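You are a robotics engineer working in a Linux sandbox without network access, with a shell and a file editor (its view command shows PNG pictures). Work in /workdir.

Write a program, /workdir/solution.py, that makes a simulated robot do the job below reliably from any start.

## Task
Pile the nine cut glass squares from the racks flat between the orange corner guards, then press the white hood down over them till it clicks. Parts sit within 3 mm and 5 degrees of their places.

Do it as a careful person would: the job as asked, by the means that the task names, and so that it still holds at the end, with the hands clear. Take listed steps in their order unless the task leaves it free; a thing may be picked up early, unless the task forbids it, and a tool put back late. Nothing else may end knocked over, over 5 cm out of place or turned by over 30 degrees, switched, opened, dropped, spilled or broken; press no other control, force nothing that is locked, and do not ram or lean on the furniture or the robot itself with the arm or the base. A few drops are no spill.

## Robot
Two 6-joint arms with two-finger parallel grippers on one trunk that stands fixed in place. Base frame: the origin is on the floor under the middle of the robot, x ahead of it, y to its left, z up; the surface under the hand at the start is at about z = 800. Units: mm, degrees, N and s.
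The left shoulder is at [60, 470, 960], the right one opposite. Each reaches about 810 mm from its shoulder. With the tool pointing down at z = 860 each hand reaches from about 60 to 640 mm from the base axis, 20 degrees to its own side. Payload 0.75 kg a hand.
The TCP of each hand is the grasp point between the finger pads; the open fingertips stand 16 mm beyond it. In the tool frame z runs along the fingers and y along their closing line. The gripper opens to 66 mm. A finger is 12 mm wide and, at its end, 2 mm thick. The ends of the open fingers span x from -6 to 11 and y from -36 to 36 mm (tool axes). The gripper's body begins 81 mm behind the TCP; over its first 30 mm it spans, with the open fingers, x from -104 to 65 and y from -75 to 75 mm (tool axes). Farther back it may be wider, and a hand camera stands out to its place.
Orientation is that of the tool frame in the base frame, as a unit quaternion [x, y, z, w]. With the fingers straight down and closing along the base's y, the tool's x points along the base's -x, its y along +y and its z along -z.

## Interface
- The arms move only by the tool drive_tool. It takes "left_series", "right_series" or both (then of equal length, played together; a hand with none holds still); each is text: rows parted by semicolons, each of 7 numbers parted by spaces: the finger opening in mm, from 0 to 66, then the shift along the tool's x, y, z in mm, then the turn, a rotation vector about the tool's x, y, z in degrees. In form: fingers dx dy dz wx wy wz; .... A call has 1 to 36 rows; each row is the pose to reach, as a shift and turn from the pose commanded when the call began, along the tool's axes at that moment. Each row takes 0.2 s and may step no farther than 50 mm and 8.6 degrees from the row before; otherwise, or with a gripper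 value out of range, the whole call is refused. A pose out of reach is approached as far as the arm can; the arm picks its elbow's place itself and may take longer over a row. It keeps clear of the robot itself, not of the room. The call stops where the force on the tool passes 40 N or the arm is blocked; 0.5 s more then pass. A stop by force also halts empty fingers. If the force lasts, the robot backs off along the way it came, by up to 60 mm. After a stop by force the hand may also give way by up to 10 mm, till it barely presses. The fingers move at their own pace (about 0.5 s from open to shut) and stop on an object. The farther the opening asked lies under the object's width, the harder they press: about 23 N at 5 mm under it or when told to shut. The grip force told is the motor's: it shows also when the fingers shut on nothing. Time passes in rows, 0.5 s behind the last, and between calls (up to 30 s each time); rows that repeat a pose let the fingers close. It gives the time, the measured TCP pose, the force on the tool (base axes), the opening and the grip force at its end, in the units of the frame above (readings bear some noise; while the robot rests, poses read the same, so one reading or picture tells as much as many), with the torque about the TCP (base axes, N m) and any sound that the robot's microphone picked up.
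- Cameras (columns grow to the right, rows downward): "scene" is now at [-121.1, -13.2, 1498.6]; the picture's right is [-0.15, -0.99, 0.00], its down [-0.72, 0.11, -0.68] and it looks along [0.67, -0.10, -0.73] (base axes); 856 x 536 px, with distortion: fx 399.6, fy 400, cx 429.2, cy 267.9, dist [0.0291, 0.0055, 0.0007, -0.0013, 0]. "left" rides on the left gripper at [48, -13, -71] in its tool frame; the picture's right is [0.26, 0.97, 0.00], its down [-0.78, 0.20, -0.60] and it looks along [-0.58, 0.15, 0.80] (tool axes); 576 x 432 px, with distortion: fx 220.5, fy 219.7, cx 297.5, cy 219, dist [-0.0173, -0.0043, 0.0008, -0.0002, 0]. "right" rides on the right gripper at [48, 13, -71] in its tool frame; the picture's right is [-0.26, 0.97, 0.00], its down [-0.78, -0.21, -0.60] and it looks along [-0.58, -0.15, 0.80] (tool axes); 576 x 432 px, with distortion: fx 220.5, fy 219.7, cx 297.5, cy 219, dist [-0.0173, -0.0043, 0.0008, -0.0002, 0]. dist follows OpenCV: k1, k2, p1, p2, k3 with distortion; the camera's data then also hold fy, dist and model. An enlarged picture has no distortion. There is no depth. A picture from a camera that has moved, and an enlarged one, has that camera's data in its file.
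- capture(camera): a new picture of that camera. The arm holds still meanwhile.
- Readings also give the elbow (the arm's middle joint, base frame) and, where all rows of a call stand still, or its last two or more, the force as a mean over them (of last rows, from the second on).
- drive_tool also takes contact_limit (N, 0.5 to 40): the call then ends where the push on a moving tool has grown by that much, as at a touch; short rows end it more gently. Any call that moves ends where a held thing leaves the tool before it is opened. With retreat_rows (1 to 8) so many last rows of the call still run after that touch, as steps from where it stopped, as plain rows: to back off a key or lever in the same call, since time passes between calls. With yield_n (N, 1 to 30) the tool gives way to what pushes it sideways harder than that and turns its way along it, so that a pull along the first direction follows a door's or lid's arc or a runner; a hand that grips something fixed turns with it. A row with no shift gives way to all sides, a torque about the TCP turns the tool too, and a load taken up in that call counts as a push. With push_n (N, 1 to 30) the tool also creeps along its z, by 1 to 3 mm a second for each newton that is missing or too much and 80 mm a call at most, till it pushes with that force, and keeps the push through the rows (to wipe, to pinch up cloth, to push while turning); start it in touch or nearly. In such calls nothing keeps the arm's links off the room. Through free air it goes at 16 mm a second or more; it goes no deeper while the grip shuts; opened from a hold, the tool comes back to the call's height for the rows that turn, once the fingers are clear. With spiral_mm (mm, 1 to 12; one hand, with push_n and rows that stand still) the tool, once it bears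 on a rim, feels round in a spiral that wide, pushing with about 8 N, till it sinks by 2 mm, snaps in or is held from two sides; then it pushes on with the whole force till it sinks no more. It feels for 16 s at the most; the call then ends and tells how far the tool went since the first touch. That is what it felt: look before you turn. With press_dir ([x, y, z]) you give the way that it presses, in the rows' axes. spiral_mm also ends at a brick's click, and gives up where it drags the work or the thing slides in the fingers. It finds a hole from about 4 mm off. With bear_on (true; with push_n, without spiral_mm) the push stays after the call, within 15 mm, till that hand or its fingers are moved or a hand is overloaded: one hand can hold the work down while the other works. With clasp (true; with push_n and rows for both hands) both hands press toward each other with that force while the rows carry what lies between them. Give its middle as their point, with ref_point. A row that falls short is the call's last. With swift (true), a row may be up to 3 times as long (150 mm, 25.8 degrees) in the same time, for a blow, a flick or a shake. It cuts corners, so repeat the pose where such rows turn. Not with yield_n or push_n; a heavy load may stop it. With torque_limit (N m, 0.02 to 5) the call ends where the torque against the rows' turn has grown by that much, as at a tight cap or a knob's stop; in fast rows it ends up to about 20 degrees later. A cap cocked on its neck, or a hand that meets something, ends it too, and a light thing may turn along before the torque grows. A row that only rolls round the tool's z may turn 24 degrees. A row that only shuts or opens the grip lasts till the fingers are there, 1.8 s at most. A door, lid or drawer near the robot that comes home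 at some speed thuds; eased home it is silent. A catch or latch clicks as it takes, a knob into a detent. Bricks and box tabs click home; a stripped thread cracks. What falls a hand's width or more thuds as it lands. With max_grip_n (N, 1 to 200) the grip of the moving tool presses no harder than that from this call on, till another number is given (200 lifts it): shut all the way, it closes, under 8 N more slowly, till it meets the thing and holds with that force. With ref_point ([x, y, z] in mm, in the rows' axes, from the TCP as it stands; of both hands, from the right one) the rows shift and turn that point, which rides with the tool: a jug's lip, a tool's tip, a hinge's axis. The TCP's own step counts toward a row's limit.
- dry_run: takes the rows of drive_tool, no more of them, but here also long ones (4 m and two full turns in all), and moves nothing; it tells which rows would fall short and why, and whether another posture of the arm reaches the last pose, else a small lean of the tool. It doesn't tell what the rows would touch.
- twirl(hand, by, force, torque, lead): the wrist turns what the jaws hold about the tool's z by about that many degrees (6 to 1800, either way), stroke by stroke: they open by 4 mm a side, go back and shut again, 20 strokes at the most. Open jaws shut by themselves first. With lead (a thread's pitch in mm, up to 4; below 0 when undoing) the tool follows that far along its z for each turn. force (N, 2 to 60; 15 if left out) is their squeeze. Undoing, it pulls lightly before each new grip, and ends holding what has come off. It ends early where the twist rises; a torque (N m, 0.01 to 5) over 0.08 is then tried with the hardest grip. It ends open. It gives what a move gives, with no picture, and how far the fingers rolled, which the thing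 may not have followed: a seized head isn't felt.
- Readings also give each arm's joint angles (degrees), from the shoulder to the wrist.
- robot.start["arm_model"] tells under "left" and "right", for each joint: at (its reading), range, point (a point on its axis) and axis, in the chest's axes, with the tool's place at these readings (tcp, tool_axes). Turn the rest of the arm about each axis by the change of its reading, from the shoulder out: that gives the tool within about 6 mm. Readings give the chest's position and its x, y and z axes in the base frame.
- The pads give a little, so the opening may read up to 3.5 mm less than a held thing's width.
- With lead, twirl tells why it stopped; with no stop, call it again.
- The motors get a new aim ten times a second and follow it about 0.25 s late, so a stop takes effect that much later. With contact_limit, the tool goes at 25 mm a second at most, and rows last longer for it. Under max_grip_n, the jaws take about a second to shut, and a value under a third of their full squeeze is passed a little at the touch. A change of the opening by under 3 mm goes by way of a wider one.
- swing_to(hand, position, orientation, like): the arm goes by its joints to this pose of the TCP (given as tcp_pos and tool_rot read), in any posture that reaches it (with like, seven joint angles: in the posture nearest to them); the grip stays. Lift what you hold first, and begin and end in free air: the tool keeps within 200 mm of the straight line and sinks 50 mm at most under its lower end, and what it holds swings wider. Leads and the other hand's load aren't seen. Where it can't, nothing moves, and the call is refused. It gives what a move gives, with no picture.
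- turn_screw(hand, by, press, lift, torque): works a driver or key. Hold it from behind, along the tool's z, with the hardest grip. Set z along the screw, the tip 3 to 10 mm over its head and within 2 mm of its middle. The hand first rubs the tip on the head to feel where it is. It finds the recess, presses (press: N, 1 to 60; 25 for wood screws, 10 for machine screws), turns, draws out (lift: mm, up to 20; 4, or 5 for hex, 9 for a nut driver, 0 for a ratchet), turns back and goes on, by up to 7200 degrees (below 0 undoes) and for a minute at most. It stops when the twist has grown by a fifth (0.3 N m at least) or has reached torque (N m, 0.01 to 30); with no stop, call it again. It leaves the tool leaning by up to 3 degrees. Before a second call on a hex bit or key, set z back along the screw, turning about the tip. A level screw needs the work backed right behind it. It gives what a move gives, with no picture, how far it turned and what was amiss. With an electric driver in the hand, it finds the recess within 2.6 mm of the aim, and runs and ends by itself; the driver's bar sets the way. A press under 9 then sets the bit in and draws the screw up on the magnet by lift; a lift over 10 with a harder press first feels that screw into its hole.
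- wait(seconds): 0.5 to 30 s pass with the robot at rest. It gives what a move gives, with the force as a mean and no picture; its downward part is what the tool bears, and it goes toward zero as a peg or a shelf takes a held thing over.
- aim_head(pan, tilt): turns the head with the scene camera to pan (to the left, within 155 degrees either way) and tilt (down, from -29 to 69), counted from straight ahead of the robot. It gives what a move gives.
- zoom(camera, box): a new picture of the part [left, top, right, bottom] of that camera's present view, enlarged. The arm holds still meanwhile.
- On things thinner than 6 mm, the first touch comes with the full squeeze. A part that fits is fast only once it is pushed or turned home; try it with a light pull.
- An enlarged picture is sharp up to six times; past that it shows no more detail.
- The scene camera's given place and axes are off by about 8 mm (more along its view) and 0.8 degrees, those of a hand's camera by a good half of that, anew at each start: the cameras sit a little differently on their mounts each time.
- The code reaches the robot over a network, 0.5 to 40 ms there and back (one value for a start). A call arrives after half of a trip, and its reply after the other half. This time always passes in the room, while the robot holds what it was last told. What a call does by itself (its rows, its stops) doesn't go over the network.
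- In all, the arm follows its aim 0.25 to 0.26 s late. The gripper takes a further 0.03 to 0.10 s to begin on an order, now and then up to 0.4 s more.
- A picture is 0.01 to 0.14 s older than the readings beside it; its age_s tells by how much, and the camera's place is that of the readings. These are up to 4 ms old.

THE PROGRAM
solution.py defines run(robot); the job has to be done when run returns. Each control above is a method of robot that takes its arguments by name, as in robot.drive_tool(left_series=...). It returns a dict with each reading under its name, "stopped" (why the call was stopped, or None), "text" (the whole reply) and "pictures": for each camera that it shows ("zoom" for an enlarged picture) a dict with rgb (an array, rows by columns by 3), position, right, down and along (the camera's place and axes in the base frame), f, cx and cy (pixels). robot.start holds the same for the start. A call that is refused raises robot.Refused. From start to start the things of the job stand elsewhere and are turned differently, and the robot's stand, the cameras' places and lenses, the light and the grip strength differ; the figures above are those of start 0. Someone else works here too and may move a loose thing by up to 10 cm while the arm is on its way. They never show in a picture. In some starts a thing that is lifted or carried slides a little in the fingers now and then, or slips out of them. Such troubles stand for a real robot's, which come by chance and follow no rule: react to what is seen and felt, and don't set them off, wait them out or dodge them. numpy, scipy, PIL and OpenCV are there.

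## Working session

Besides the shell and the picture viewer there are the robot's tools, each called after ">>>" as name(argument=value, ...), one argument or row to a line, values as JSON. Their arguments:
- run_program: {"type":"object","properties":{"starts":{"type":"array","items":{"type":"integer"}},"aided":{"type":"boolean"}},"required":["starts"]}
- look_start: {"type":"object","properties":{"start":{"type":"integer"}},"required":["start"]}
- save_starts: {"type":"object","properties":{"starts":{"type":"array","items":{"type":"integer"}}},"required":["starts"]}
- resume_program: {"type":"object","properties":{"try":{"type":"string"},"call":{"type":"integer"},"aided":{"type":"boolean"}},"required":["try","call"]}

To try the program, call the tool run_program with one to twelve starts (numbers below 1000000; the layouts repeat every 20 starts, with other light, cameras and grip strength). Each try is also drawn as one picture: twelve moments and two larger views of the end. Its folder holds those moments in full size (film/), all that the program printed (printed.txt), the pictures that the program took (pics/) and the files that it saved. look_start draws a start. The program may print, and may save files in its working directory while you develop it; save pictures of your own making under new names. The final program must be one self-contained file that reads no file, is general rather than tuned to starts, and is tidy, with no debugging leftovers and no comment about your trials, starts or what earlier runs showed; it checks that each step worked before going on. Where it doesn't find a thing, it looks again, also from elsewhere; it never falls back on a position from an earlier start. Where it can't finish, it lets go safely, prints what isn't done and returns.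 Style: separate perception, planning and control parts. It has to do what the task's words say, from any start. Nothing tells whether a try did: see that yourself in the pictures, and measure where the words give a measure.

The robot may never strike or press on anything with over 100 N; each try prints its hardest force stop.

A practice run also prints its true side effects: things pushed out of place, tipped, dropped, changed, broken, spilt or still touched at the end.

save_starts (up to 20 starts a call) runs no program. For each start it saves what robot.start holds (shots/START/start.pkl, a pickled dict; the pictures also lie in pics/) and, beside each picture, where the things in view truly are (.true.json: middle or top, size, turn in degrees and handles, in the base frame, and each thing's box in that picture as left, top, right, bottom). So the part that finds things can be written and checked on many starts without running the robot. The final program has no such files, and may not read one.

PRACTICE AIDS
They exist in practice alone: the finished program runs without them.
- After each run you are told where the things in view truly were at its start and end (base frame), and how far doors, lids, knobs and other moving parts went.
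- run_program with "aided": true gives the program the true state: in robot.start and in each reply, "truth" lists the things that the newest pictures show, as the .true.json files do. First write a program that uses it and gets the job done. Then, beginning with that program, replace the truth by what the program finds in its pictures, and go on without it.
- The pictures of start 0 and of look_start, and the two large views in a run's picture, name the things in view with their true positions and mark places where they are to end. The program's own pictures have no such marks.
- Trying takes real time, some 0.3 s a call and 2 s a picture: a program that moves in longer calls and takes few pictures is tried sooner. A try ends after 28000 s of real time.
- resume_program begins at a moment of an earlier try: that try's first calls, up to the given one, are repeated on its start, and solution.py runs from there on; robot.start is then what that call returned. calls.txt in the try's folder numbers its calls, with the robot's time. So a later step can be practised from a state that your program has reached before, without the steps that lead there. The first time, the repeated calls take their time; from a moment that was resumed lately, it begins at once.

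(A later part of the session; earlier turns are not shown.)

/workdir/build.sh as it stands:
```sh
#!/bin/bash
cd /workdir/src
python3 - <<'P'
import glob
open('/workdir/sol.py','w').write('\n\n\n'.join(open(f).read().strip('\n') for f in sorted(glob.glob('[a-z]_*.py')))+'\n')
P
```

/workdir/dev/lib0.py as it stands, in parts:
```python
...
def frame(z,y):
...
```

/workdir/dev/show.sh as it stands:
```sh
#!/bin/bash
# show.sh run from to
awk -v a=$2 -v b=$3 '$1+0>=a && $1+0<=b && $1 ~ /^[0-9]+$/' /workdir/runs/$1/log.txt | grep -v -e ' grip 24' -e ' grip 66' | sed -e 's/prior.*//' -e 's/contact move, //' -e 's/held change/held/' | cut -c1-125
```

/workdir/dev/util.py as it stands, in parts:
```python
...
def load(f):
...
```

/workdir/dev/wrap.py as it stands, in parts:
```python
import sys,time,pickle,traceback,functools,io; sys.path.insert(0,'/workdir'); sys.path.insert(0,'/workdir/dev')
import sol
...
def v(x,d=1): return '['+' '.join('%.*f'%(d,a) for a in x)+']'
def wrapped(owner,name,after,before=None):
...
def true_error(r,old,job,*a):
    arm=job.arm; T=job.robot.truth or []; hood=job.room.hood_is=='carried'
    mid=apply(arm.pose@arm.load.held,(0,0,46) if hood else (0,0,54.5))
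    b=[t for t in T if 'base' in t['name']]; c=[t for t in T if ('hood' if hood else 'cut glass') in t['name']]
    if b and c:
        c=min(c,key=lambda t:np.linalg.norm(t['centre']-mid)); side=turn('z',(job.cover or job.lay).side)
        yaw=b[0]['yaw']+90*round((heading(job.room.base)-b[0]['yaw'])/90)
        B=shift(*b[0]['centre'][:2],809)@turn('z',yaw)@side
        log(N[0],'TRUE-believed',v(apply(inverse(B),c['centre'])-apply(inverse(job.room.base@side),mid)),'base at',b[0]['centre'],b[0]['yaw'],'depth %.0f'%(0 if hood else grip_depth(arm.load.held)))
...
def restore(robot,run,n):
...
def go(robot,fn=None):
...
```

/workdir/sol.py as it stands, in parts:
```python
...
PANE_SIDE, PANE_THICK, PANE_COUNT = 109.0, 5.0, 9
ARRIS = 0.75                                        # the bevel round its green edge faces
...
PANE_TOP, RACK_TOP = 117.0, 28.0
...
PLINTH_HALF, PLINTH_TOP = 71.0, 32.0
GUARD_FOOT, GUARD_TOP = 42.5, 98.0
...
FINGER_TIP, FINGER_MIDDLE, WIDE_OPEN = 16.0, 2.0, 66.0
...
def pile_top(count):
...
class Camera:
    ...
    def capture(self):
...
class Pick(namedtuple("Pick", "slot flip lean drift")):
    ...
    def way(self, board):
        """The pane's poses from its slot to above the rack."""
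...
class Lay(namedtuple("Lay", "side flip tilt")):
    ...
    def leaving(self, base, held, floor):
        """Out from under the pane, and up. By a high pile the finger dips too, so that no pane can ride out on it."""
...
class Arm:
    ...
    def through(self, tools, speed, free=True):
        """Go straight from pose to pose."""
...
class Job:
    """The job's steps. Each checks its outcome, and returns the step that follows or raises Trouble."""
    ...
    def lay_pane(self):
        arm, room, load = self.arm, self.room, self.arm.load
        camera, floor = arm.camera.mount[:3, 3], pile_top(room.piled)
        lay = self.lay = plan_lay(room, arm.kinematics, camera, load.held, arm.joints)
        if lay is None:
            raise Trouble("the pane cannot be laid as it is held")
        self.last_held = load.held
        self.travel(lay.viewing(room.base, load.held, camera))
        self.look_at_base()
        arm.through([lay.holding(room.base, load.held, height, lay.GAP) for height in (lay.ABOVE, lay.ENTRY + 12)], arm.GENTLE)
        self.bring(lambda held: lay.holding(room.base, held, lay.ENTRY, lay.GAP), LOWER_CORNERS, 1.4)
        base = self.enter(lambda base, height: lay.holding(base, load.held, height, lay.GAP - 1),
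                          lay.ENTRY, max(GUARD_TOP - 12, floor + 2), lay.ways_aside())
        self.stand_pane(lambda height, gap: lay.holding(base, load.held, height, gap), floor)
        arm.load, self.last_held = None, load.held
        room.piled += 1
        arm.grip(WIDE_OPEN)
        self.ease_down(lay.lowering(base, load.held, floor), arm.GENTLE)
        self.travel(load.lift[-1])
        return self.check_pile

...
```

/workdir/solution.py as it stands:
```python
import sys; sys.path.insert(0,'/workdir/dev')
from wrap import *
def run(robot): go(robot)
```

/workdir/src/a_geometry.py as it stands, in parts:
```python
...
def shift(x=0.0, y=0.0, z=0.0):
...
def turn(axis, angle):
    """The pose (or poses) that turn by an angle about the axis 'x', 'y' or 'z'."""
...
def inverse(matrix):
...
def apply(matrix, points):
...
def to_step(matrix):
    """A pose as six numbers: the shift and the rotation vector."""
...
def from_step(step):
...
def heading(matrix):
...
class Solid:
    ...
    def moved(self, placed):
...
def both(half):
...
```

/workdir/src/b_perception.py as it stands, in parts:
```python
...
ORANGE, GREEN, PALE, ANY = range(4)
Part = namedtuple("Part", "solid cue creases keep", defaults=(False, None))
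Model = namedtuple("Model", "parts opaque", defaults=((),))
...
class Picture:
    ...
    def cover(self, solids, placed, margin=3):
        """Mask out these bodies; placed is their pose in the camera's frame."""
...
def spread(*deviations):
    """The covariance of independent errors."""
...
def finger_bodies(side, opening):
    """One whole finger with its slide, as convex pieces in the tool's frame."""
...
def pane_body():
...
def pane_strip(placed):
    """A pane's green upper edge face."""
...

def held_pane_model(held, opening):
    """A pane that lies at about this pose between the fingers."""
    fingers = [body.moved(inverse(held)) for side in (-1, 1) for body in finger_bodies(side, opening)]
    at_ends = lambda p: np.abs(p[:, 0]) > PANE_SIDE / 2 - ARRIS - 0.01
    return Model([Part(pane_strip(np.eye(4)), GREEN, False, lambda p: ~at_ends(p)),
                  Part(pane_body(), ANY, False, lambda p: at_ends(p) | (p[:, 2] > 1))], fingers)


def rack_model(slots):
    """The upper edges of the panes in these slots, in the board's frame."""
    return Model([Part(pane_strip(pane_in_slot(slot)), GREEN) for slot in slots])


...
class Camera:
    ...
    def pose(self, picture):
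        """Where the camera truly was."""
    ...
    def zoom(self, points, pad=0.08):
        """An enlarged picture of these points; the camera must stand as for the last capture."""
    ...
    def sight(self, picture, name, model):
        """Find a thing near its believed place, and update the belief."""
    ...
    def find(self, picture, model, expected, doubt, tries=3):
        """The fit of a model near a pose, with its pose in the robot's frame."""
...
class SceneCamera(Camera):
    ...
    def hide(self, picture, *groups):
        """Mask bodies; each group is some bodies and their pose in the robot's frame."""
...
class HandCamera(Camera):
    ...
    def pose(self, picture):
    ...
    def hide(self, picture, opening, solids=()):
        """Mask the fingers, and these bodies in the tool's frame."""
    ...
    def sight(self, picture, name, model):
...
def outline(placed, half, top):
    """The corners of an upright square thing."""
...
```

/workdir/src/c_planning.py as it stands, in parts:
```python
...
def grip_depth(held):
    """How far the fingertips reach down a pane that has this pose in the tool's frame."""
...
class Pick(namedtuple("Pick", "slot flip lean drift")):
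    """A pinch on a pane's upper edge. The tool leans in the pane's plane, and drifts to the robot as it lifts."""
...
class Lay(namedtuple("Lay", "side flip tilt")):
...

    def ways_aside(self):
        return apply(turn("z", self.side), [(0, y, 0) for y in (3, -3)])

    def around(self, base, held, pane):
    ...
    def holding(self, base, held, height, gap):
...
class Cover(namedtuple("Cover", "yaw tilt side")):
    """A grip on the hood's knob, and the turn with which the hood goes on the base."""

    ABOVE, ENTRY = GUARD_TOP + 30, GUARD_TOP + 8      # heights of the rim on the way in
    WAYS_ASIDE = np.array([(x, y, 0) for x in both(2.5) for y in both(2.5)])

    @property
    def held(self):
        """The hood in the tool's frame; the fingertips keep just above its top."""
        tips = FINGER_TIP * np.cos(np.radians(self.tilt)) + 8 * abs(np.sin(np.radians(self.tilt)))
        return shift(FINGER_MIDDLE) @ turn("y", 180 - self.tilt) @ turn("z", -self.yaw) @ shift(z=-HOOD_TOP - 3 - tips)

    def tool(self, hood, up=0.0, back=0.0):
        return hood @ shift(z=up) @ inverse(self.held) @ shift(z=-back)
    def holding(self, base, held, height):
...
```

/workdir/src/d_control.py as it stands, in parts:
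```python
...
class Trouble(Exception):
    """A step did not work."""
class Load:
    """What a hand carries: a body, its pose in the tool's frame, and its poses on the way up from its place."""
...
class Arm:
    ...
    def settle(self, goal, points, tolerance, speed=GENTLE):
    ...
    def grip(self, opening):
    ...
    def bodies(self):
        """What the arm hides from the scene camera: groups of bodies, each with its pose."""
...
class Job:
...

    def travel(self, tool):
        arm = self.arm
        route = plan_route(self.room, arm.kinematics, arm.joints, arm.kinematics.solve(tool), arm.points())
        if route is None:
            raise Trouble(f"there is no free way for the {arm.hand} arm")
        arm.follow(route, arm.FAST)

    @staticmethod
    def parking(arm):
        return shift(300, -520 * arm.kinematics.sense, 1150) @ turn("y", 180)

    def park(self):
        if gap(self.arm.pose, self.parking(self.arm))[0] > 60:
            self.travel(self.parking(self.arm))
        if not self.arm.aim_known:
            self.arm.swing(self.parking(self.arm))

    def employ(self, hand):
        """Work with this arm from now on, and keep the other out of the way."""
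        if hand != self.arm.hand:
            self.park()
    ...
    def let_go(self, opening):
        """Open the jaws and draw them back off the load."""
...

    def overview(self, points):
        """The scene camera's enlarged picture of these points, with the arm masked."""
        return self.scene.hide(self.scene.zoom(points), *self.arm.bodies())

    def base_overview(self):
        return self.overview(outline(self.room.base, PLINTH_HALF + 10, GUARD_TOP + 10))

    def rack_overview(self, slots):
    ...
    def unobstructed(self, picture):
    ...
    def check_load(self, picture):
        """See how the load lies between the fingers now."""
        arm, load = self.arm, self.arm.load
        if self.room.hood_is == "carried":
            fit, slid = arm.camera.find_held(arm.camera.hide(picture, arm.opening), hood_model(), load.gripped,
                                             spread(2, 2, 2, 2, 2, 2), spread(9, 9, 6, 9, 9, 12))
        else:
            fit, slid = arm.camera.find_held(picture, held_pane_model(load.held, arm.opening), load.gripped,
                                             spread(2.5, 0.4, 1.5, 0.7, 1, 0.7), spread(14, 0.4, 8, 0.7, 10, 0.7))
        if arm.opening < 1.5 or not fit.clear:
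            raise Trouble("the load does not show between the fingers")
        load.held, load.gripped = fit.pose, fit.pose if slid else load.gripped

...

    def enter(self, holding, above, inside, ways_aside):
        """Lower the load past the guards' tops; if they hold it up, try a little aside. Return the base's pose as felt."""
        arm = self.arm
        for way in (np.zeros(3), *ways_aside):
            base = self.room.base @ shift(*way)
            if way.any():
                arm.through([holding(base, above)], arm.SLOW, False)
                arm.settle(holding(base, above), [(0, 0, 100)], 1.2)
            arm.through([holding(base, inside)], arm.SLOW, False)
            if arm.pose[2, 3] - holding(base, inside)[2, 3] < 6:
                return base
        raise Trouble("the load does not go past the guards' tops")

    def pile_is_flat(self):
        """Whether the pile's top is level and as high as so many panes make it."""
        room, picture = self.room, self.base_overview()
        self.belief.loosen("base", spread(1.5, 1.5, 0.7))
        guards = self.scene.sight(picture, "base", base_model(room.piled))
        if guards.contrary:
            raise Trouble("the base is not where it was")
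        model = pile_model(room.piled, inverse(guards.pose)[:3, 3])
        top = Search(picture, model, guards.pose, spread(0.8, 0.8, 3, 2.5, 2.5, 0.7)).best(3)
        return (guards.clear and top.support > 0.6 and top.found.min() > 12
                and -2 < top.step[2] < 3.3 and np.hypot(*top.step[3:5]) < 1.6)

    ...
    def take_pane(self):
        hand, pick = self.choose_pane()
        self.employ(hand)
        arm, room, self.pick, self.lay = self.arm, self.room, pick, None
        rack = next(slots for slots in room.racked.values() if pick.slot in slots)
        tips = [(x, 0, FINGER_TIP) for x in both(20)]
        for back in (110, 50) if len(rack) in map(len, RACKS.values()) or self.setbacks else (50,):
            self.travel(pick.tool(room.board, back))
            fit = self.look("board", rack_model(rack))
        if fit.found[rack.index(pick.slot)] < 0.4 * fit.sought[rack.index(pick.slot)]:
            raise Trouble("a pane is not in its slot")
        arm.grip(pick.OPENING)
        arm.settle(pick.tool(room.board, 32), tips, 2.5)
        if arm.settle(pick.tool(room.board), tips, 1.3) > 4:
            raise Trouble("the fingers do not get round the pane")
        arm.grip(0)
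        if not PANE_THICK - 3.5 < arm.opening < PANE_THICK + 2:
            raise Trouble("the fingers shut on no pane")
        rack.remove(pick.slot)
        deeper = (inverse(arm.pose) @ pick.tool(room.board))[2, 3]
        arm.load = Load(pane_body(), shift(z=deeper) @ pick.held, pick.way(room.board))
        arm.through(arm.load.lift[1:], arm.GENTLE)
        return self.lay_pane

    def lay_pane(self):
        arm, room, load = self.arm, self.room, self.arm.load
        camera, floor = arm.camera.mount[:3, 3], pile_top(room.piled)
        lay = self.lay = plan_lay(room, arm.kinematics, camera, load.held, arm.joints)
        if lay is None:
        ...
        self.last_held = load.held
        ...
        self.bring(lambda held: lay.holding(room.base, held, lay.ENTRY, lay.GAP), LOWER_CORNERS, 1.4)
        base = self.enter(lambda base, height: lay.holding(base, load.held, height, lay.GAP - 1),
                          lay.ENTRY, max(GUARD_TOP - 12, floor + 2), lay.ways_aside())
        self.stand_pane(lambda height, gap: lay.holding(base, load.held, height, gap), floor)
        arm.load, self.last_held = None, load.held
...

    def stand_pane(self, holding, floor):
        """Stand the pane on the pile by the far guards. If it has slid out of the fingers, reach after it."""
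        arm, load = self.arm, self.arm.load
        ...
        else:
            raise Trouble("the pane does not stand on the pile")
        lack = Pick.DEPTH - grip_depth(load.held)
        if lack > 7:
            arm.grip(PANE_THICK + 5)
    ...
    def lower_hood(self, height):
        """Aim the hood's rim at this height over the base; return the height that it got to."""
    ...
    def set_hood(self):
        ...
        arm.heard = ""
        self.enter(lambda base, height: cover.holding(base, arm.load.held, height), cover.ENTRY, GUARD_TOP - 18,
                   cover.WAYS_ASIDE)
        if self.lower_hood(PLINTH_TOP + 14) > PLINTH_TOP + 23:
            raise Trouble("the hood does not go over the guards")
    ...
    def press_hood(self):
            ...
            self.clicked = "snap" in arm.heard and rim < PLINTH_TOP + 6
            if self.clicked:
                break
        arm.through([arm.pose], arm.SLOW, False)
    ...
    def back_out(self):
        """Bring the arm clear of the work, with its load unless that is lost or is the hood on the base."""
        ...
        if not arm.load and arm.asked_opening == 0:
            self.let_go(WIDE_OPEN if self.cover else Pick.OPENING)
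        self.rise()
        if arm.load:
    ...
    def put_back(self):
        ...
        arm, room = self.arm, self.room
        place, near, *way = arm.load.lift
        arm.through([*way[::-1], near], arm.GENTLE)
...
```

View /workdir/pics/m.png

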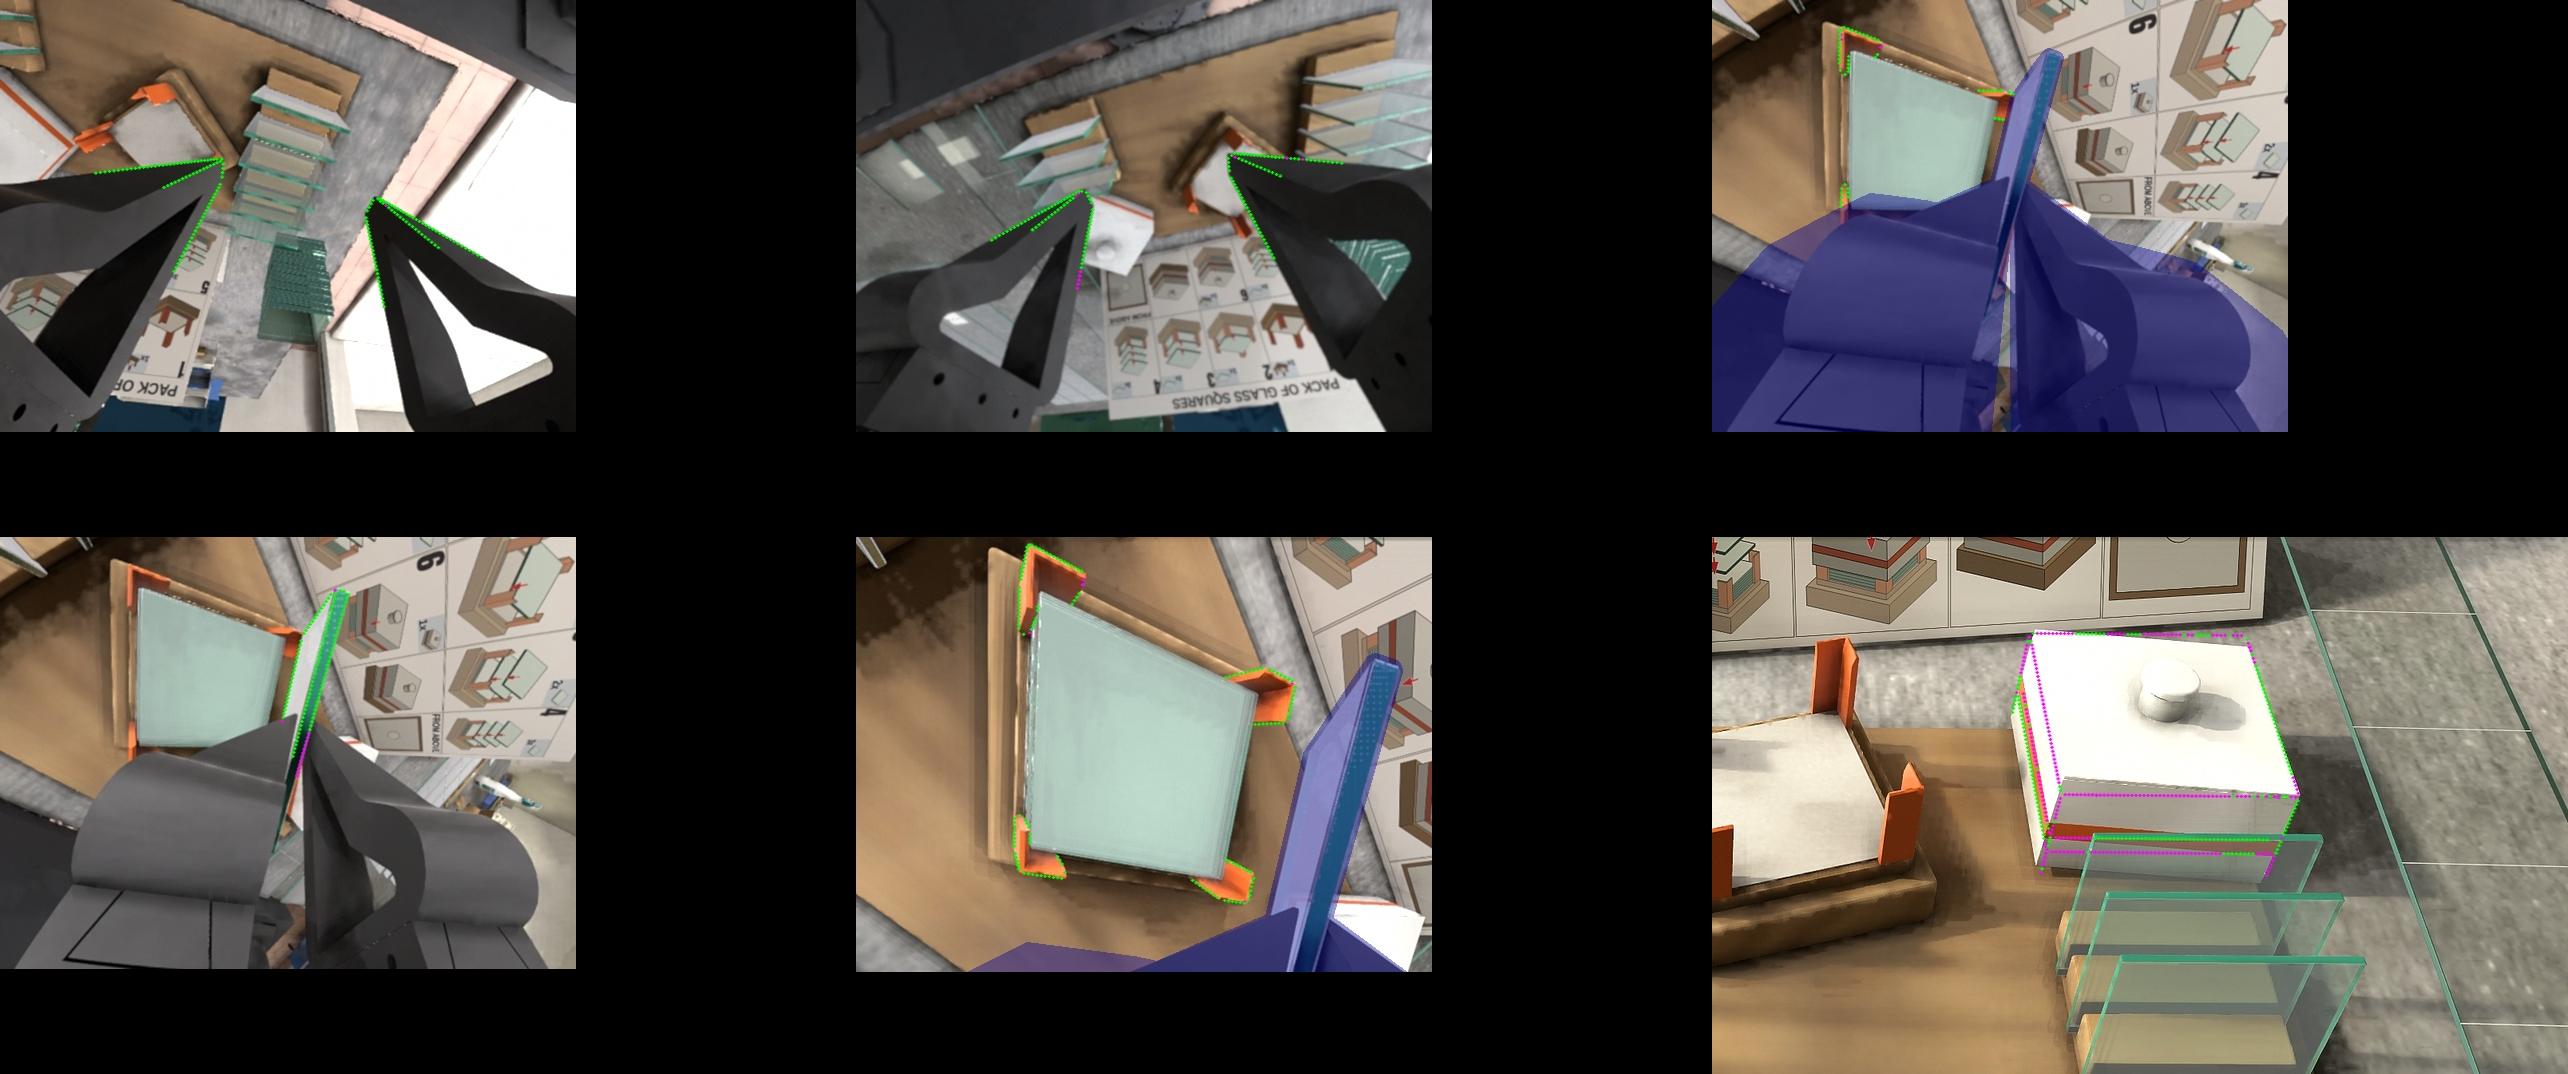

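```bash
cd /workdir && ls runs/022_start23/state_2* runs/022_start30/state_2[23]* runs/022_start27/state_1[23]* | xargs -n1 basename | tr '\n' ' '; dev/show.sh 022_start23 228 250 | cut -c1-100; cat > dev/exp_trace.py <<'P'
import sys; sys.path.insert(0,'/workdir/dev')
from wrap import *
def trace(job,tag):
    arm=job.arm; job.robot.capture(camera='scene'); T=job.robot.truth
    b=[t for t in T if 'base' in t['name']][0]; c=max([t for t in T if 'cut glass' in t['name'] and np.hypot(*np.subtract(t['centre'],b['centre'])[:2])<90],key=lambda t:t['centre'][2])
    yaw=b['yaw']+90*round((heading(job.room.base)-b['yaw'])/90); side=turn('z',job.lay.side)
    B=shift(*b['centre'][:2],809)@turn('z',yaw)@side; m=apply(inverse(B),c['centre']); a=np.radians(c['tilt']); d=54.5*np.array([np.cos(a),0,-np.sin(a)])
    tips=apply(inverse(job.room.base@side)@arm.pose,[(x,s*arm.opening/2,16) for x in (-2,7.9) for s in(-1,1)])
    print(tag,'tilt',c['tilt'],'far',v(m+d),'near',v(m-d),'tip',v(tips[np.argmin(tips[:,2])]))
    arm.camera.capture()
def ease(job,way,speed):
    arm,floor=job.arm,pile_top(job.room.piled-1); trace(job,'opened')
    for k,w in enumerate((way[:4],way[4:8],way[8:10],way[10:])): arm.through(w,speed,False); trace(job,'down%d'%k)
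    *out,up=job.lay.leaving(job.room.base,job.last_held,floor)
    for k,o in enumerate(out): arm.through([o],arm.SLOW/2,False); trace(job,'out%d'%k)
    arm.through([up],arm.FAST); trace(job,'up')
Job.ease_down=ease
wrapped(Job,'stand_pane',lambda r,c,job,*a:trace(job,'stood'))
def run(robot): go(robot,lambda r:restore(r,RUN,CALL).lay_pane())
RUN,CALL='022_start23',0
P
```

```text
state_205_lay_pane.pkl state_220_check_pile.pkl state_222_take_pane.pkl state_231_lay_pane.pkl state_246_check_pile.pkl state_260_take_hood.pkl state_270_set_hood.pkl state_278_press_hood.pkl state_283_check_hood.pkl state_120_check_pile.pkl state_122_take_pane.pkl state_129_lay_pane.pkl state_223_check_pile.pkl state_225_take_pane.pkl state_233_lay_pane.pkl 228 settle 3 moves, miss 0.3
229 settle 1 moves, miss 0.8
230 grip 0 4.4
231 LAY Lay(side=90, flip=0, tilt=60)
233 pane [-2.4 0.3 -0.1 0.3 0.0 0.1] sup 0.97/145 z2 2 
233 TRUE-believed [2.0 -0.7 0.3] base at [361.0, 146.0, 858.0] -117.0 depth 20
233 held [-2.4 0.5 -0.1 0.3 0.0 0.1] in base [41.6 48.2 154.0 41.4 157.2 154.6]
234 base [0.7 0.1 -0.2 0.1 0.3 -0.0] sup 0.85/266 z2 2 
236 settle 1 moves, miss 0.7
237 pane [-2.3 0.3 0.1 0.4 0.1 0.2] sup 0.97/143 z2 2 
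237 TRUE-believed [0.5 -1.6 -0.4] base at [361.0, 146.0, 858.0] -117.0 depth 20
237 held [0.1 0.0 0.1 0.1 0.1 0.1] in base [46.1 -54.0 106.9 46.2 55.0 107.2]
237 base [-0.3 -0.2 -0.4 0.1 0.0 -0.1] sup 0.77/35 z2 0 
238 off [0.3 0.7 0.7] 0.2 deg
239 off [0.6 0.4 -0.7] 0.3 deg
240 pane [-2.0 0.3 0.1 0.2 0.3 0.1] sup 0.94/143 z2 1 
240 TRUE-believed [0.5 -1.0 -0.8] base at [361.0, 146.0, 858.0] -117.0 depth 20
240 held [0.2 -0.1 0.0 -0.2 0.1 -0.1] in base [53.3 -54.6 85.8 53.4 54.4 85.8]
242 off [-0.4 -1.4 2.3] 0.6 deg
243 off [-0.7 -1.2 3.0] 0.7 deg
244 off [-0.5 -0.3 -0.2] 0.5 deg
247 base [-0.4 -0.2 -0.2 0.0 0.1 0.1] sup 0.83/198 z2 0 
247 pile [0.6 -1.3 -5.1 0.4 -0.2 0.1] sup 0.85/166 z2 6 
249 base [-0.1 -0.0 -0.2 0.0 0.0 0.0] sup 0.83/198 z2 0 
249 pile [0.6 -1.3 -5.0 0.4 -0.2 0.1] sup 0.84/166 z2 6 
249 SAID reseating
```

```bash
cd /workdir && sed -i "s/^RUN,CALL=.*/RUN,CALL='022_start23',231/" dev/exp_trace.py && cp dev/exp_trace.py solution.py
```

```text
(no output)
```

>>> resume_program(
  try="022_start23",
  call=231,
  aided=true,
)

```text
start 23: the program ran to its end; ended at 579 s after 40 calls; force stops 0; side effects: none; picture: runs/023_start23/film.png
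truly, at the start (base frame, mm): square packing base middle [361.0, 146.0, 858.0], turned -117.0 degrees; cut glass square middle [299.0, 331.0, 871.0], turned -92.0 degrees; cut glass square middle [335.0, 330.0, 871.0], turned -92.0 degrees; cut glass square middle [371.0, 329.0, 871.0], turned -92.0 degrees; cut glass square middle [407.0, 328.0, 871.0], turned -92.0 degrees; cut glass square middle [443.0, 327.0, 871.0], turned -92.0 degrees; cut glass square middle [479.0, 326.0, 871.0], turned -92.0 degrees; cut glass square middle [263.0, -68.0, 871.0], turned -92.0 degrees; cut glass square middle [299.0, -69.0, 871.0], turned -92.0 degrees; cut glass square middle [335.0, -70.0, 871.0], turned -92.0 degrees; white packing hood middle [454.0, -69.0, 855.0], turned -92.0 degrees; packing board middle [384.0, 128.0, 818.0], turned -92.0 degrees; top square of the stack middle [625.0, 365.0, 973.0], turned -89.0 degrees; stacked glass square middle [624.0, 367.0, 963.0], turned -90.0 degrees; stacked glass square middle [627.0, 365.0, 968.0], turned -90.0 degrees; stacked glass square middle [624.0, 366.0, 958.0], turned -90.0 degrees
truly, at the end (base frame, mm): square packing base middle [361.0, 146.0, 858.0], turned -117.0 degrees; cut glass square middle [362.0, 145.0, 856.0], turned -117.0 degrees; cut glass square middle [361.0, 144.0, 861.0], turned -117.0 degrees; cut glass square middle [362.0, 146.0, 866.0], turned -117.0 degrees; cut glass square middle [362.0, 146.0, 871.0], turned -117.0 degrees; cut glass square middle [362.0, 145.0, 876.0], turned -117.0 degrees; cut glass square middle [362.0, 144.0, 881.0], turned -117.0 degrees; cut glass square middle [362.0, 144.0, 886.0], turned -27.0 degrees; cut glass square middle [361.0, 144.0, 891.0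], turned -27.0 degrees; cut glass square middle [362.0, 147.0, 896.0], turned -27.0 degrees; white packing hood middle [454.0, -69.0, 855.0], turned -92.0 degrees; single glass square middle [258.0, -467.0, 802.0], turned -83.0 degrees; first square of the single glass strip middle [252.0, -297.0, 802.0], turned -91.0 degrees; packing board middle [384.0, 128.0, 818.0], turned -92.0 degrees; second square of the single glass strip middle [361.0, -299.0, 802.0], turned -91.0 degrees; third square of the single glass strip middle [470.0, -301.0, 802.0], turned -91.0 degrees
stood tilt 120 far [-1.7 -1.6 85.8] near [52.8 -1.6 180.2] tip [5.5 -0.1 162.1]
opened tilt 137 far [-26.0 -0.8 85.8] near [53.7 -0.8 160.2] tip [-21.1 0.0 146.8]
down0 tilt 148 far [-38.2 -0.4 86.1] near [54.3 -0.4 143.9] tip [-32.5 0.9 131.1]
down1 tilt 160 far [-48.1 0.5 86.4] near [54.3 0.5 123.6] tip [-42.4 1.0 110.3]
down2 tilt 167 far [-50.9 0.0 86.7] near [55.3 0.0 111.3] tip [-45.2 0.8 97.6]
down3 tilt 173 far [-52.7 -0.4 87.4] near [55.4 -0.4 100.6] tip [-46.4 -0.1 87.0]
out0 tilt 180 far [-53.2 -0.4 87.0] near [55.8 -0.4 87.0] tip [-58.3 0.1 84.0]
out1 tilt 180 far [-53.2 -0.4 87.0] near [55.8 -0.4 87.0] tip [-65.3 -0.8 75.3]
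out2 tilt 180 far [-53.2 -0.4 87.0] near [55.8 -0.4 87.0] tip [-83.3 -0.0 74.5]
up tilt 180 far [-53.2 -0.4 87.0] near [55.8 -0.4 87.0] tip [-83.6 -1.0 164.6]
```

```bash
cd /workdir && python3 mont.py pics/m.png 2 0.9 runs/022_start23/o249_pile.jpg runs/022_start30/o253_pile.jpg; dev/show.sh 022_start30 238 262 | cut -c1-100; dev/show.sh 022_start25 272 304 | cut -c1-100
```

```text
240 settle 3 moves, miss 0.8
241 pane [-0.2 -0.3 1.0 0.3 0.0 -0.0] sup 0.97/118 z2 1 
241 TRUE-believed [-0.6 -1.2 -0.5] base at [386.0, -31.0, 858.0] 78.0 depth 18
241 held [-0.1 0.1 0.0 0.2 -0.2 -0.0] in base [46.4 54.9 105.9 46.4 -54.1 105.4]
241 base [-0.1 0.1 0.1 -0.0 -0.0 -0.0] sup 0.95/22 z2 0 
242 off [-0.9 0.2 0.6] 0.3 deg
243 off [0.1 0.7 0.2] 0.2 deg
244 pane [-0.3 -0.3 1.0 0.4 -0.0 0.0] sup 0.99/124 z2 1 
244 TRUE-believed [-0.5 -0.5 0.2] base at [386.0, -31.0, 858.0] 78.0 depth 18
244 held [-0.0 -0.0 0.0 0.0 -0.0 0.0] in base [52.1 55.2 86.0 51.8 -53.8 85.9]
246 off [-1.3 -1.5 2.7] 0.4 deg
247 off [-1.4 -1.8 3.6] 0.4 deg
248 off [3.3 -0.3 4.9] 0.9 deg
251 base [0.2 0.1 -0.3 -0.0 0.2 0.0] sup 0.96/251 z2 1 
251 pile [-0.5 0.8 -4.3 0.9 1.4 0.5] sup 0.95/146 z2 4 
253 base [0.1 -0.0 -0.4 -0.0 0.3 -0.0] sup 0.98/250 z2 1 
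253 pile [-0.5 0.8 -4.3 0.8 1.4 0.5] sup 0.95/146 z2 4 
253 SAID reseating
256 base [-0.1 -0.1 0.3 -0.1 -0.1 0.1] sup 0.93/121 z2 0 
258 settle 1 moves, miss 0.3
259 off [-3.0 -0.9 2.7] 0.5 deg
260 off [-2.9 -1.1 3.7] 0.5 deg
261 off [1.5 -0.6 2.5] 0.5 deg
272 hood [0.5 -0.2 -0.8 -0.1 -0.1 -0.1] sup 0.98/100 z2 2 
273 settle 1 moves, miss 0.3
274 hood [0.5 0.0 -0.4 -0.0 -0.1 -0.1] sup 1.00/147 z2 1 
275 settle 1 moves, miss 1.1
276 grip 0 29.2
278 hood [-3.9 -2.4 -0.5 -0.5 1.5 4.7] sup 0.80/280 z2 11 
278 hood [-4.6 -4.5 -0.5 -0.1 1.5 5.6] sup 0.82/278 z2 1 
278 TRUE-believed [4.1 1.2 -1.4] base at [503.0, 118.0, 858.0] -60.0 depth 0
278 held [-4.6 -2.7 -0.5 -0.5 1.5 4.7] in base [-57.2 -211.2 127.4]
280 base [0.0 0.2 -0.2 0.1 0.1 0.0] sup 0.96/194 z2 0 
281 settle 1 moves, miss 0.6
282 hood [-0.4 -0.7 -1.5 0.1 0.7 2.2] sup 0.85/249 z2 2 
282 TRUE-believed [1.9 1.8 -2.0] base at [503.0, 118.0, 858.0] -60.0 depth 0
282 held [4.1 1.7 -0.8 0.6 -0.8 -2.5] in base [3.7 1.3 105.0]
282 base [0.0 0.0 0.0 0.0 0.0 0.0] sup 0.00/0 z2 0 
288 settle 6 moves, miss 0.6
289 hood [-1.3 -1.3 -1.2 -0.1 0.8 2.8] sup 0.78/254 z2 3 
289 hood [-1.6 -2.2 -1.2 0.2 0.8 3.5] sup 0.82/256 z2 0 
289 TRUE-believed [3.2 2.6 -1.6] base at [503.0, 118.0, 858.0] -60.0 depth 0
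289 held [-1.0 -0.6 0.3 -0.1 0.1 0.6] in base [-1.1 -0.5 105.6]
289 base [0.0 0.0 0.0 0.0 0.0 0.0] sup 0.00/0 z2 0 
290 off [2.0 0.4 17.0] 1.6 deg
291 off [-0.5 0.4 0.6] 0.2 deg
291 settle 0 moves, miss 0.9
292 off [0.6 0.5 4.7] 0.9 deg
293 off [0.6 -0.5 7.3] 1.2 deg
294 off [1.9 0.9 22.6] 1.9 deg
295 off [1.8 1.7 30.1] 2.6 deg
296 off [2.1 2.4 37.3] 3.2 deg
297 off [2.5 3.5 48.2] 4.0 deg
298 off [-0.1 0.1 -0.3] 0.0 deg
300 off [0.8 1.0 1.4] 0.3 deg
302 SAID Setback: the hood has not clicked.
```

View /workdir/pics/m.png

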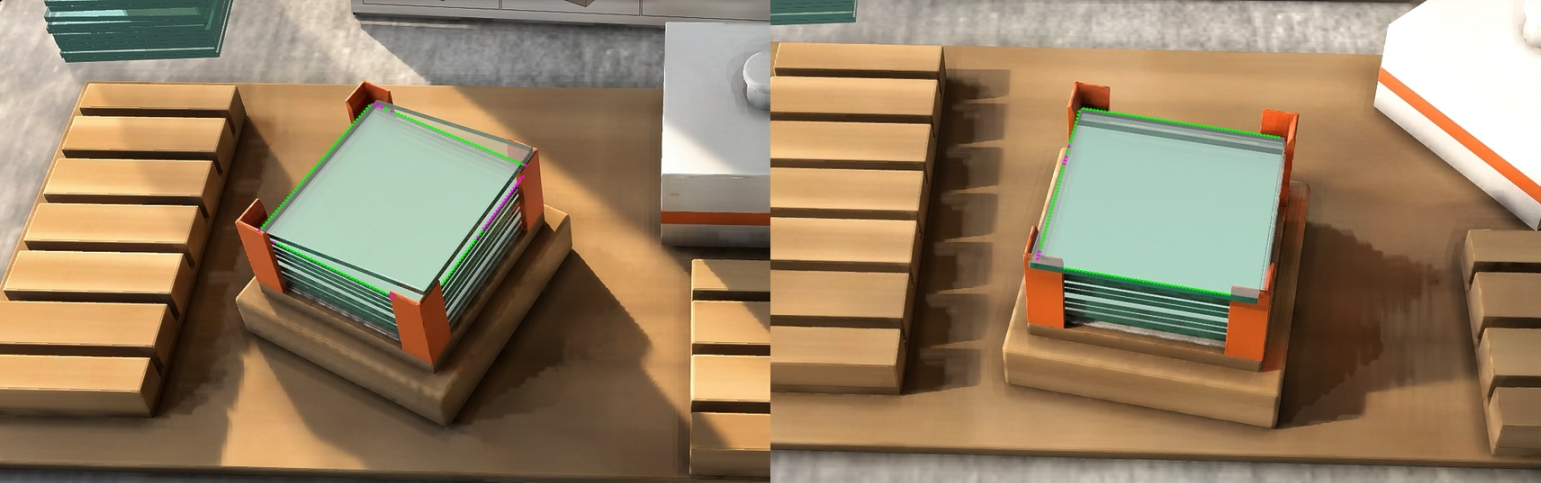

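```bash
cd /workdir && python3 - <<'P'
s=open('src/d_control.py').read()
def rep(a,b,cnt=1):
    global s
    assert s.count(a)>=1,a
    s=s.replace(a,b)
def between(a,b,new):
    global s
    i=s.index(a); j=s.index(b,i); s=s[:i]+new+s[j:]
between('''        arm.grip(0)
        if not PANE_THICK - 3.5''','''        arm.through(arm.load.lift[1:], arm.GENTLE)
        return self.lay_pane''','''        arm.load = Load(pane_body(), self.pinch(pick), pick.way(room.board))
        rack.remove(pick.slot)
''')
rep('''    def lay_pane(self):''','''    def pinch(self, pick):
        """Shut the jaws on a pane and return its pose in the tool's frame. Both its ends show only while they are open."""
        arm, standing = self.arm, pick.way(self.room.board)[0]
        model = pane_model(inverse(arm.pose) @ standing, arm.opening, PANE_TOP - RACK_TOP)
        fit = arm.camera.find(arm.camera.capture(), model, standing, spread(3, 2, 3, 1, 0.7, 1))
        arm.grip(0)
        if not PANE_THICK - 3.5 < arm.opening < PANE_THICK + 2:
            raise Trouble("the fingers shut on no pane")
        in_plane = (1, 0, 1, 0, 1, 0)
        return from_step(to_step(inverse(arm.pose) @ (fit.pose if fit.clear else standing)) * in_plane)

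    def lay_pane(self):''')
rep('''held_pane_model(load.held, arm.opening), load.gripped,
                                             spread(2.5, 0.4, 1.5, 0.7, 1, 0.7),''','''pane_model(load.held, arm.opening), load.gripped,
                                             spread(1, 0.4, 0.5, 0.7, 0.5, 0.7),''')
between('''    def enter(self''','''    def pile_is_flat''','''    def enter(self, above, inside, ways_aside):
        """Lower the load into a narrow place; if it is held up, try a little aside. Return the shift that served."""
        arm = self.arm
        for way in (np.zeros(3), *ways_aside):
            if way.any():
                arm.through([shift(*way) @ above], arm.SLOW, False)
                arm.settle(shift(*way) @ above, [(0, 0, 100)], 1.2)
            arm.through([shift(*way) @ inside], arm.SLOW, False)
            if arm.pose[2, 3] - inside[2, 3] < 6:
                return shift(*way)
        raise Trouble("the load is held up on its way down")

''')
between('''        base = self.enter(lambda base, height: lay''','''        self.stand_pane(''','''        above, inside = (lay.holding(room.base, load.held, height, lay.GAP - 1)
                         for height in (lay.ENTRY, max(GUARD_TOP - 12, floor + 2)))
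        base = self.enter(above, inside, lay.ways_aside(room.base)) @ room.base
''')
between('''        self.enter(lambda base, height: cover''','''        if self.lower_hood(PLINTH_TOP + 14)''','''        above, inside = (cover.holding(room.base, arm.load.held, height) for height in (cover.ENTRY, GUARD_TOP - 18))
        self.enter(above, inside, cover.ways_aside(room.base))
''')
rep('''If it has slid out of the fingers, reach after it."""''','''Then move the fingers along it, if need be."""''')
rep('''        lack = Pick.DEPTH - grip_depth(load.held)
        if lack > 7:''','''        lack = self.lay.release_depth(floor) - grip_depth(load.held)
        if abs(lack) > 3.5:''')
rep('''            if self.clicked:
                break''','''            if self.clicked or rim > PLINTH_TOP + 10 and depth > 2:
                break''')
between('''        place, near, *way = arm.load.lift''','''        self.let_go(WIDE_OPEN if self.cover else Pick.OPENING)
        self.back_out()''','''        if room.hood_is != "carried":
            picture = self.unobstructed(arm.camera.capture())
            if room.slots:
                arm.camera.sight(picture, "board", rack_model(room.slots))
            arm.load.way = self.pick.way(room.board)
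        place, near, *way = arm.load.lift
        arm.through([*way[::-1], near], arm.GENTLE)
        arm.settle(near, apply(arm.load.held, arm.load.body.corners), 1.2)
        self.enter(near, place, np.outer((2.5, -2.5, 5, -5), room.board[:3, 0]))
''')
rep('''    def overview(self, points):
        """The scene camera's enlarged picture of these points, with the arm masked."""
        return self.scene.hide(self.scene.zoom(points), *self.arm.bodies())

    def base_overview(self):
        return self.overview(outline(self.room.base, PLINTH_HALF + 10, GUARD_TOP + 10))
''','''    def overview(self, points):
        """The scene camera's enlarged picture of these points, with the arm masked."""
        return self.scene.hide(self.scene.zoom(points), *self.arm.bodies())

    def base_overview(self):
        return self.overview(outline(self.room.base, PLINTH_HALF + 10, GUARD_TOP + 10))
''')
open('src/d_control.py','w').write(s)

s=open('src/c_planning.py').read()
rep('''    def ways_aside(self):
        return apply(turn("z", self.side), [(0, y, 0) for y in (3, -3)])
''','''    def ways_aside(self, base):
        """Shifts to try if the pane is held up on the guards."""
        return [(0, 3, 0), (0, -3, 0), (-3, 5, 0), (-3, -5, 0)] @ (base @ turn("z", self.side))[:3, :3].T

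    def release_depth(self, floor):
        """The grip's depth that leaves the pane's edge below the guards' tops when the fingertip is on the floor."""
        return min(self.SLIDE + (GUARD_TOP - 6 - floor) / np.sin(np.radians(self.tilt)), Pick.DEPTH)
''')
rep('''    WAYS_ASIDE = np.array([(x, y, 0) for x in both(2.5) for y in both(2.5)])
''','''
    @staticmethod
    def ways_aside(base):
        """Shifts to try if the hood is held up on the guards."""
        return [(x, y, 0) for x in both(2.5) for y in both(2.5)] @ base[:3, :3].T
''')
open('src/c_planning.py','w').write(s)

s=open('src/b_perception.py').read()
between('''def held_pane_model''','''def rack_model''','''def pane_model(held, opening, showing=PANE_SIDE):
    """A pane that lies at about this pose between the fingers, and shows so far down from its upper edge."""
    fingers = [body.moved(inverse(held)) for side in (-1, 1) for body in finger_bodies(side, opening)]
    at_ends = lambda p: np.abs(p[:, 0]) > PANE_SIDE / 2 - ARRIS - 0.01
    return Model([Part(pane_strip(np.eye(4)), GREEN, False, lambda p: ~at_ends(p)),
                  Part(pane_body(), ANY, False, lambda p: (at_ends(p) | (p[:, 2] > 1)) & (p[:, 2] < showing + 0.1))], fingers)


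''')
open('src/b_perception.py','w').write(s)
P
./build.sh; cat > dev/exp_pinch.py <<'P'
import sys; sys.path.insert(0,'/workdir/dev')
from wrap import *
def f(r):
    job=restore(r,RUN,CALL); job.step=job.take_pane
    for k in range(6): job.step=job.step()
def run(robot): go(robot,f)
RUN,CALL='022_start27',122
P
cp dev/exp_pinch.py solution.py
```

```text
(no output)
```

>>> resume_program(
  try="022_start27",
  call=122,
  aided=true,
)

```text
start 27: the program ran to its end; ended at 397 s after 55 calls; force stops 0; side effects: none; picture: runs/024_start27/film.png
truly, at the start (base frame, mm): square packing base middle [413.0, 11.0, 858.0], turned -137.0 degrees; cut glass square middle [305.0, 183.0, 871.0], turned -92.0 degrees; cut glass square middle [341.0, 181.0, 871.0], turned -92.0 degrees; cut glass square middle [377.0, 180.0, 871.0], turned -92.0 degrees; cut glass square middle [413.0, 179.0, 871.0], turned -92.0 degrees; cut glass square middle [449.0, 178.0, 871.0], turned -92.0 degrees; cut glass square middle [485.0, 177.0, 871.0], turned -92.0 degrees; cut glass square middle [267.0, -216.0, 871.0], turned -92.0 degrees; cut glass square middle [303.0, -218.0, 871.0], turned -92.0 degrees; cut glass square middle [339.0, -219.0, 871.0], turned -92.0 degrees; white packing hood middle [464.0, -227.0, 855.0], turned 138.0 degrees; packing board middle [389.0, -20.0, 818.0], turned -92.0 degrees; top square of the stack middle [625.0, 265.0, 973.0], turned -89.0 degrees; stacked glass square middle [627.0, 265.0, 968.0], turned -90.0 degrees; stacked glass square middle [624.0, 267.0, 963.0], turned -90.0 degrees; stacked glass square middle [624.0, 266.0, 958.0], turned -90.0 degrees
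truly, at the end (base frame, mm): square packing base middle [413.0, 11.0, 858.0], turned -137.0 degrees; cut glass square middle [415.0, 11.0, 871.0], turned -137.0 degrees; cut glass square middle [414.0, 11.0, 876.0], turned -137.0 degrees; cut glass square middle [415.0, 11.0, 881.0], turned -137.0 degrees; cut glass square middle [413.0, 179.0, 871.0], turned -92.0 degrees; cut glass square middle [449.0, 178.0, 871.0], turned -92.0 degrees; cut glass square middle [485.0, 177.0, 871.0], turned -92.0 degrees; cut glass square middle [414.0, 12.0, 856.0], turned -47.0 degrees; cut glass square middle [414.0, 12.0, 861.0], turned -47.0 degrees; cut glass square middle [415.0, 11.0, 866.0], turned -47.0 degrees; white packing hood middle [465.0, -227.0, 855.0], turned 138.0 degrees; top square of the stack middle [625.0, 265.0, 973.0], turned -89.0 degrees; stacked glass square middle [627.0, 265.0, 968.0], turned -90.0 degrees; stacked glass square middle [624.0, 267.0, 963.0], turned -90.0 degrees; stacked glass square middle [624.0, 266.0, 958.0], turned -90.0 degrees; stacked glass square middle [624.0, 264.0, 953.0], turned -89.0 degrees
```

```bash
cd /workdir && dev/show.sh 024_start27 122 160 | grep -v settle | cut -c1-95; python3 mont.py pics/m.png 2 1.3 $(ls runs/024_start27/o*_pane.jpg | sed -n '1p;5p')
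```

```text
122 PICK 4 left ((-54.0, 200.0), 0, 15, 0) 2.7s
124 rack [0.3 0.3 0.5 0.0 -0.0 -0.0] sup 1.00/384 z2 1 
129 pane [0.7 0.1 -0.5 0.5 -0.0 0.0] sup 0.99/182 z2 0 
130 grip 0 4.3
131 LAY Lay(side=0, flip=0, tilt=60)
133 pane [-0.8 -0.8 0.4 0.4 -0.1 0.2] sup 0.82/136 z2 6 
133 TRUE-believed [3.8 2.6 -4.1] base at [413.0, 12.0, 858.0] -137.0 depth 20
133 held [-0.8 -0.6 0.4 0.4 -0.1 0.2] in base [27.4 -91.7 177.5 27.9 17.3 177.7]
134 base [0.0 -0.2 -0.9 0.1 0.1 -0.1] sup 0.97/161 z2 1 
137 pane [-0.9 -0.7 0.3 0.6 -0.1 -0.1] sup 0.84/128 z2 5 
137 TRUE-believed [3.7 2.2 -5.5] base at [413.0, 12.0, 858.0] -137.0 depth 20
137 held [-0.0 0.3 -0.1 0.2 -0.0 -0.4] in base [46.3 -54.4 107.2 45.6 54.6 107.0]
137 base [-0.1 -0.2 -0.1 0.0 -0.1 0.1] sup 0.92/53 z2 0 
138 off [-1.7 -0.2 -0.3] 0.2 deg
140 off [-1.3 0.3 5.8] 0.4 deg
141 pane [-1.0 -0.7 0.3 1.1 -0.0 -0.3] sup 0.84/129 z2 7 
141 TRUE-believed [3.7 1.0 -6.2] base at [413.0, 12.0, 858.0] -137.0 depth 20
141 held [-0.2 0.2 0.0 0.5 0.1 -0.1] in base [50.9 -55.1 71.7 51.0 53.9 72.1]
143 off [1.0 -0.3 3.2] 0.4 deg
144 off [1.1 -0.5 4.7] 0.6 deg
145 off [-0.2 -0.9 -0.4] 0.3 deg
148 base [0.2 0.1 -0.4 -0.1 0.1 0.0] sup 0.93/215 z2 1 
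148 pile [0.5 -0.2 1.3 0.1 -0.3 -0.0] sup 0.95/149 z2 1 
149 hood [-0.0 0.0 0.5 0.2 0.2 0.0] sup 0.87/514 z2 1 
149 PICK 5 left ((-18.0, 200.0), 0, 0, 0) 2.9s
151 rack [0.5 -0.2 1.4 -0.0 -0.2 -0.1] sup 1.00/315 z2 2 
156 pane [0.6 0.1 -0.8 0.4 0.0 0.1] sup 0.96/172 z2 0 
157 grip 0 4.1
158 LAY Lay(side=0, flip=0, tilt=60)
160 pane [-1.2 -0.1 0.1 0.6 -0.1 0.2] sup 1.00/137 z2 2 
160 TRUE-believed [1.0 3.5 -1.5] base at [413.0, 11.0, 858.0] -137.0 depth 21
160 held [-1.1 0.2 0.1 0.6 -0.1 0.2] in base [24.9 -43.7 181.6 25.0 65.3 182.1]
```

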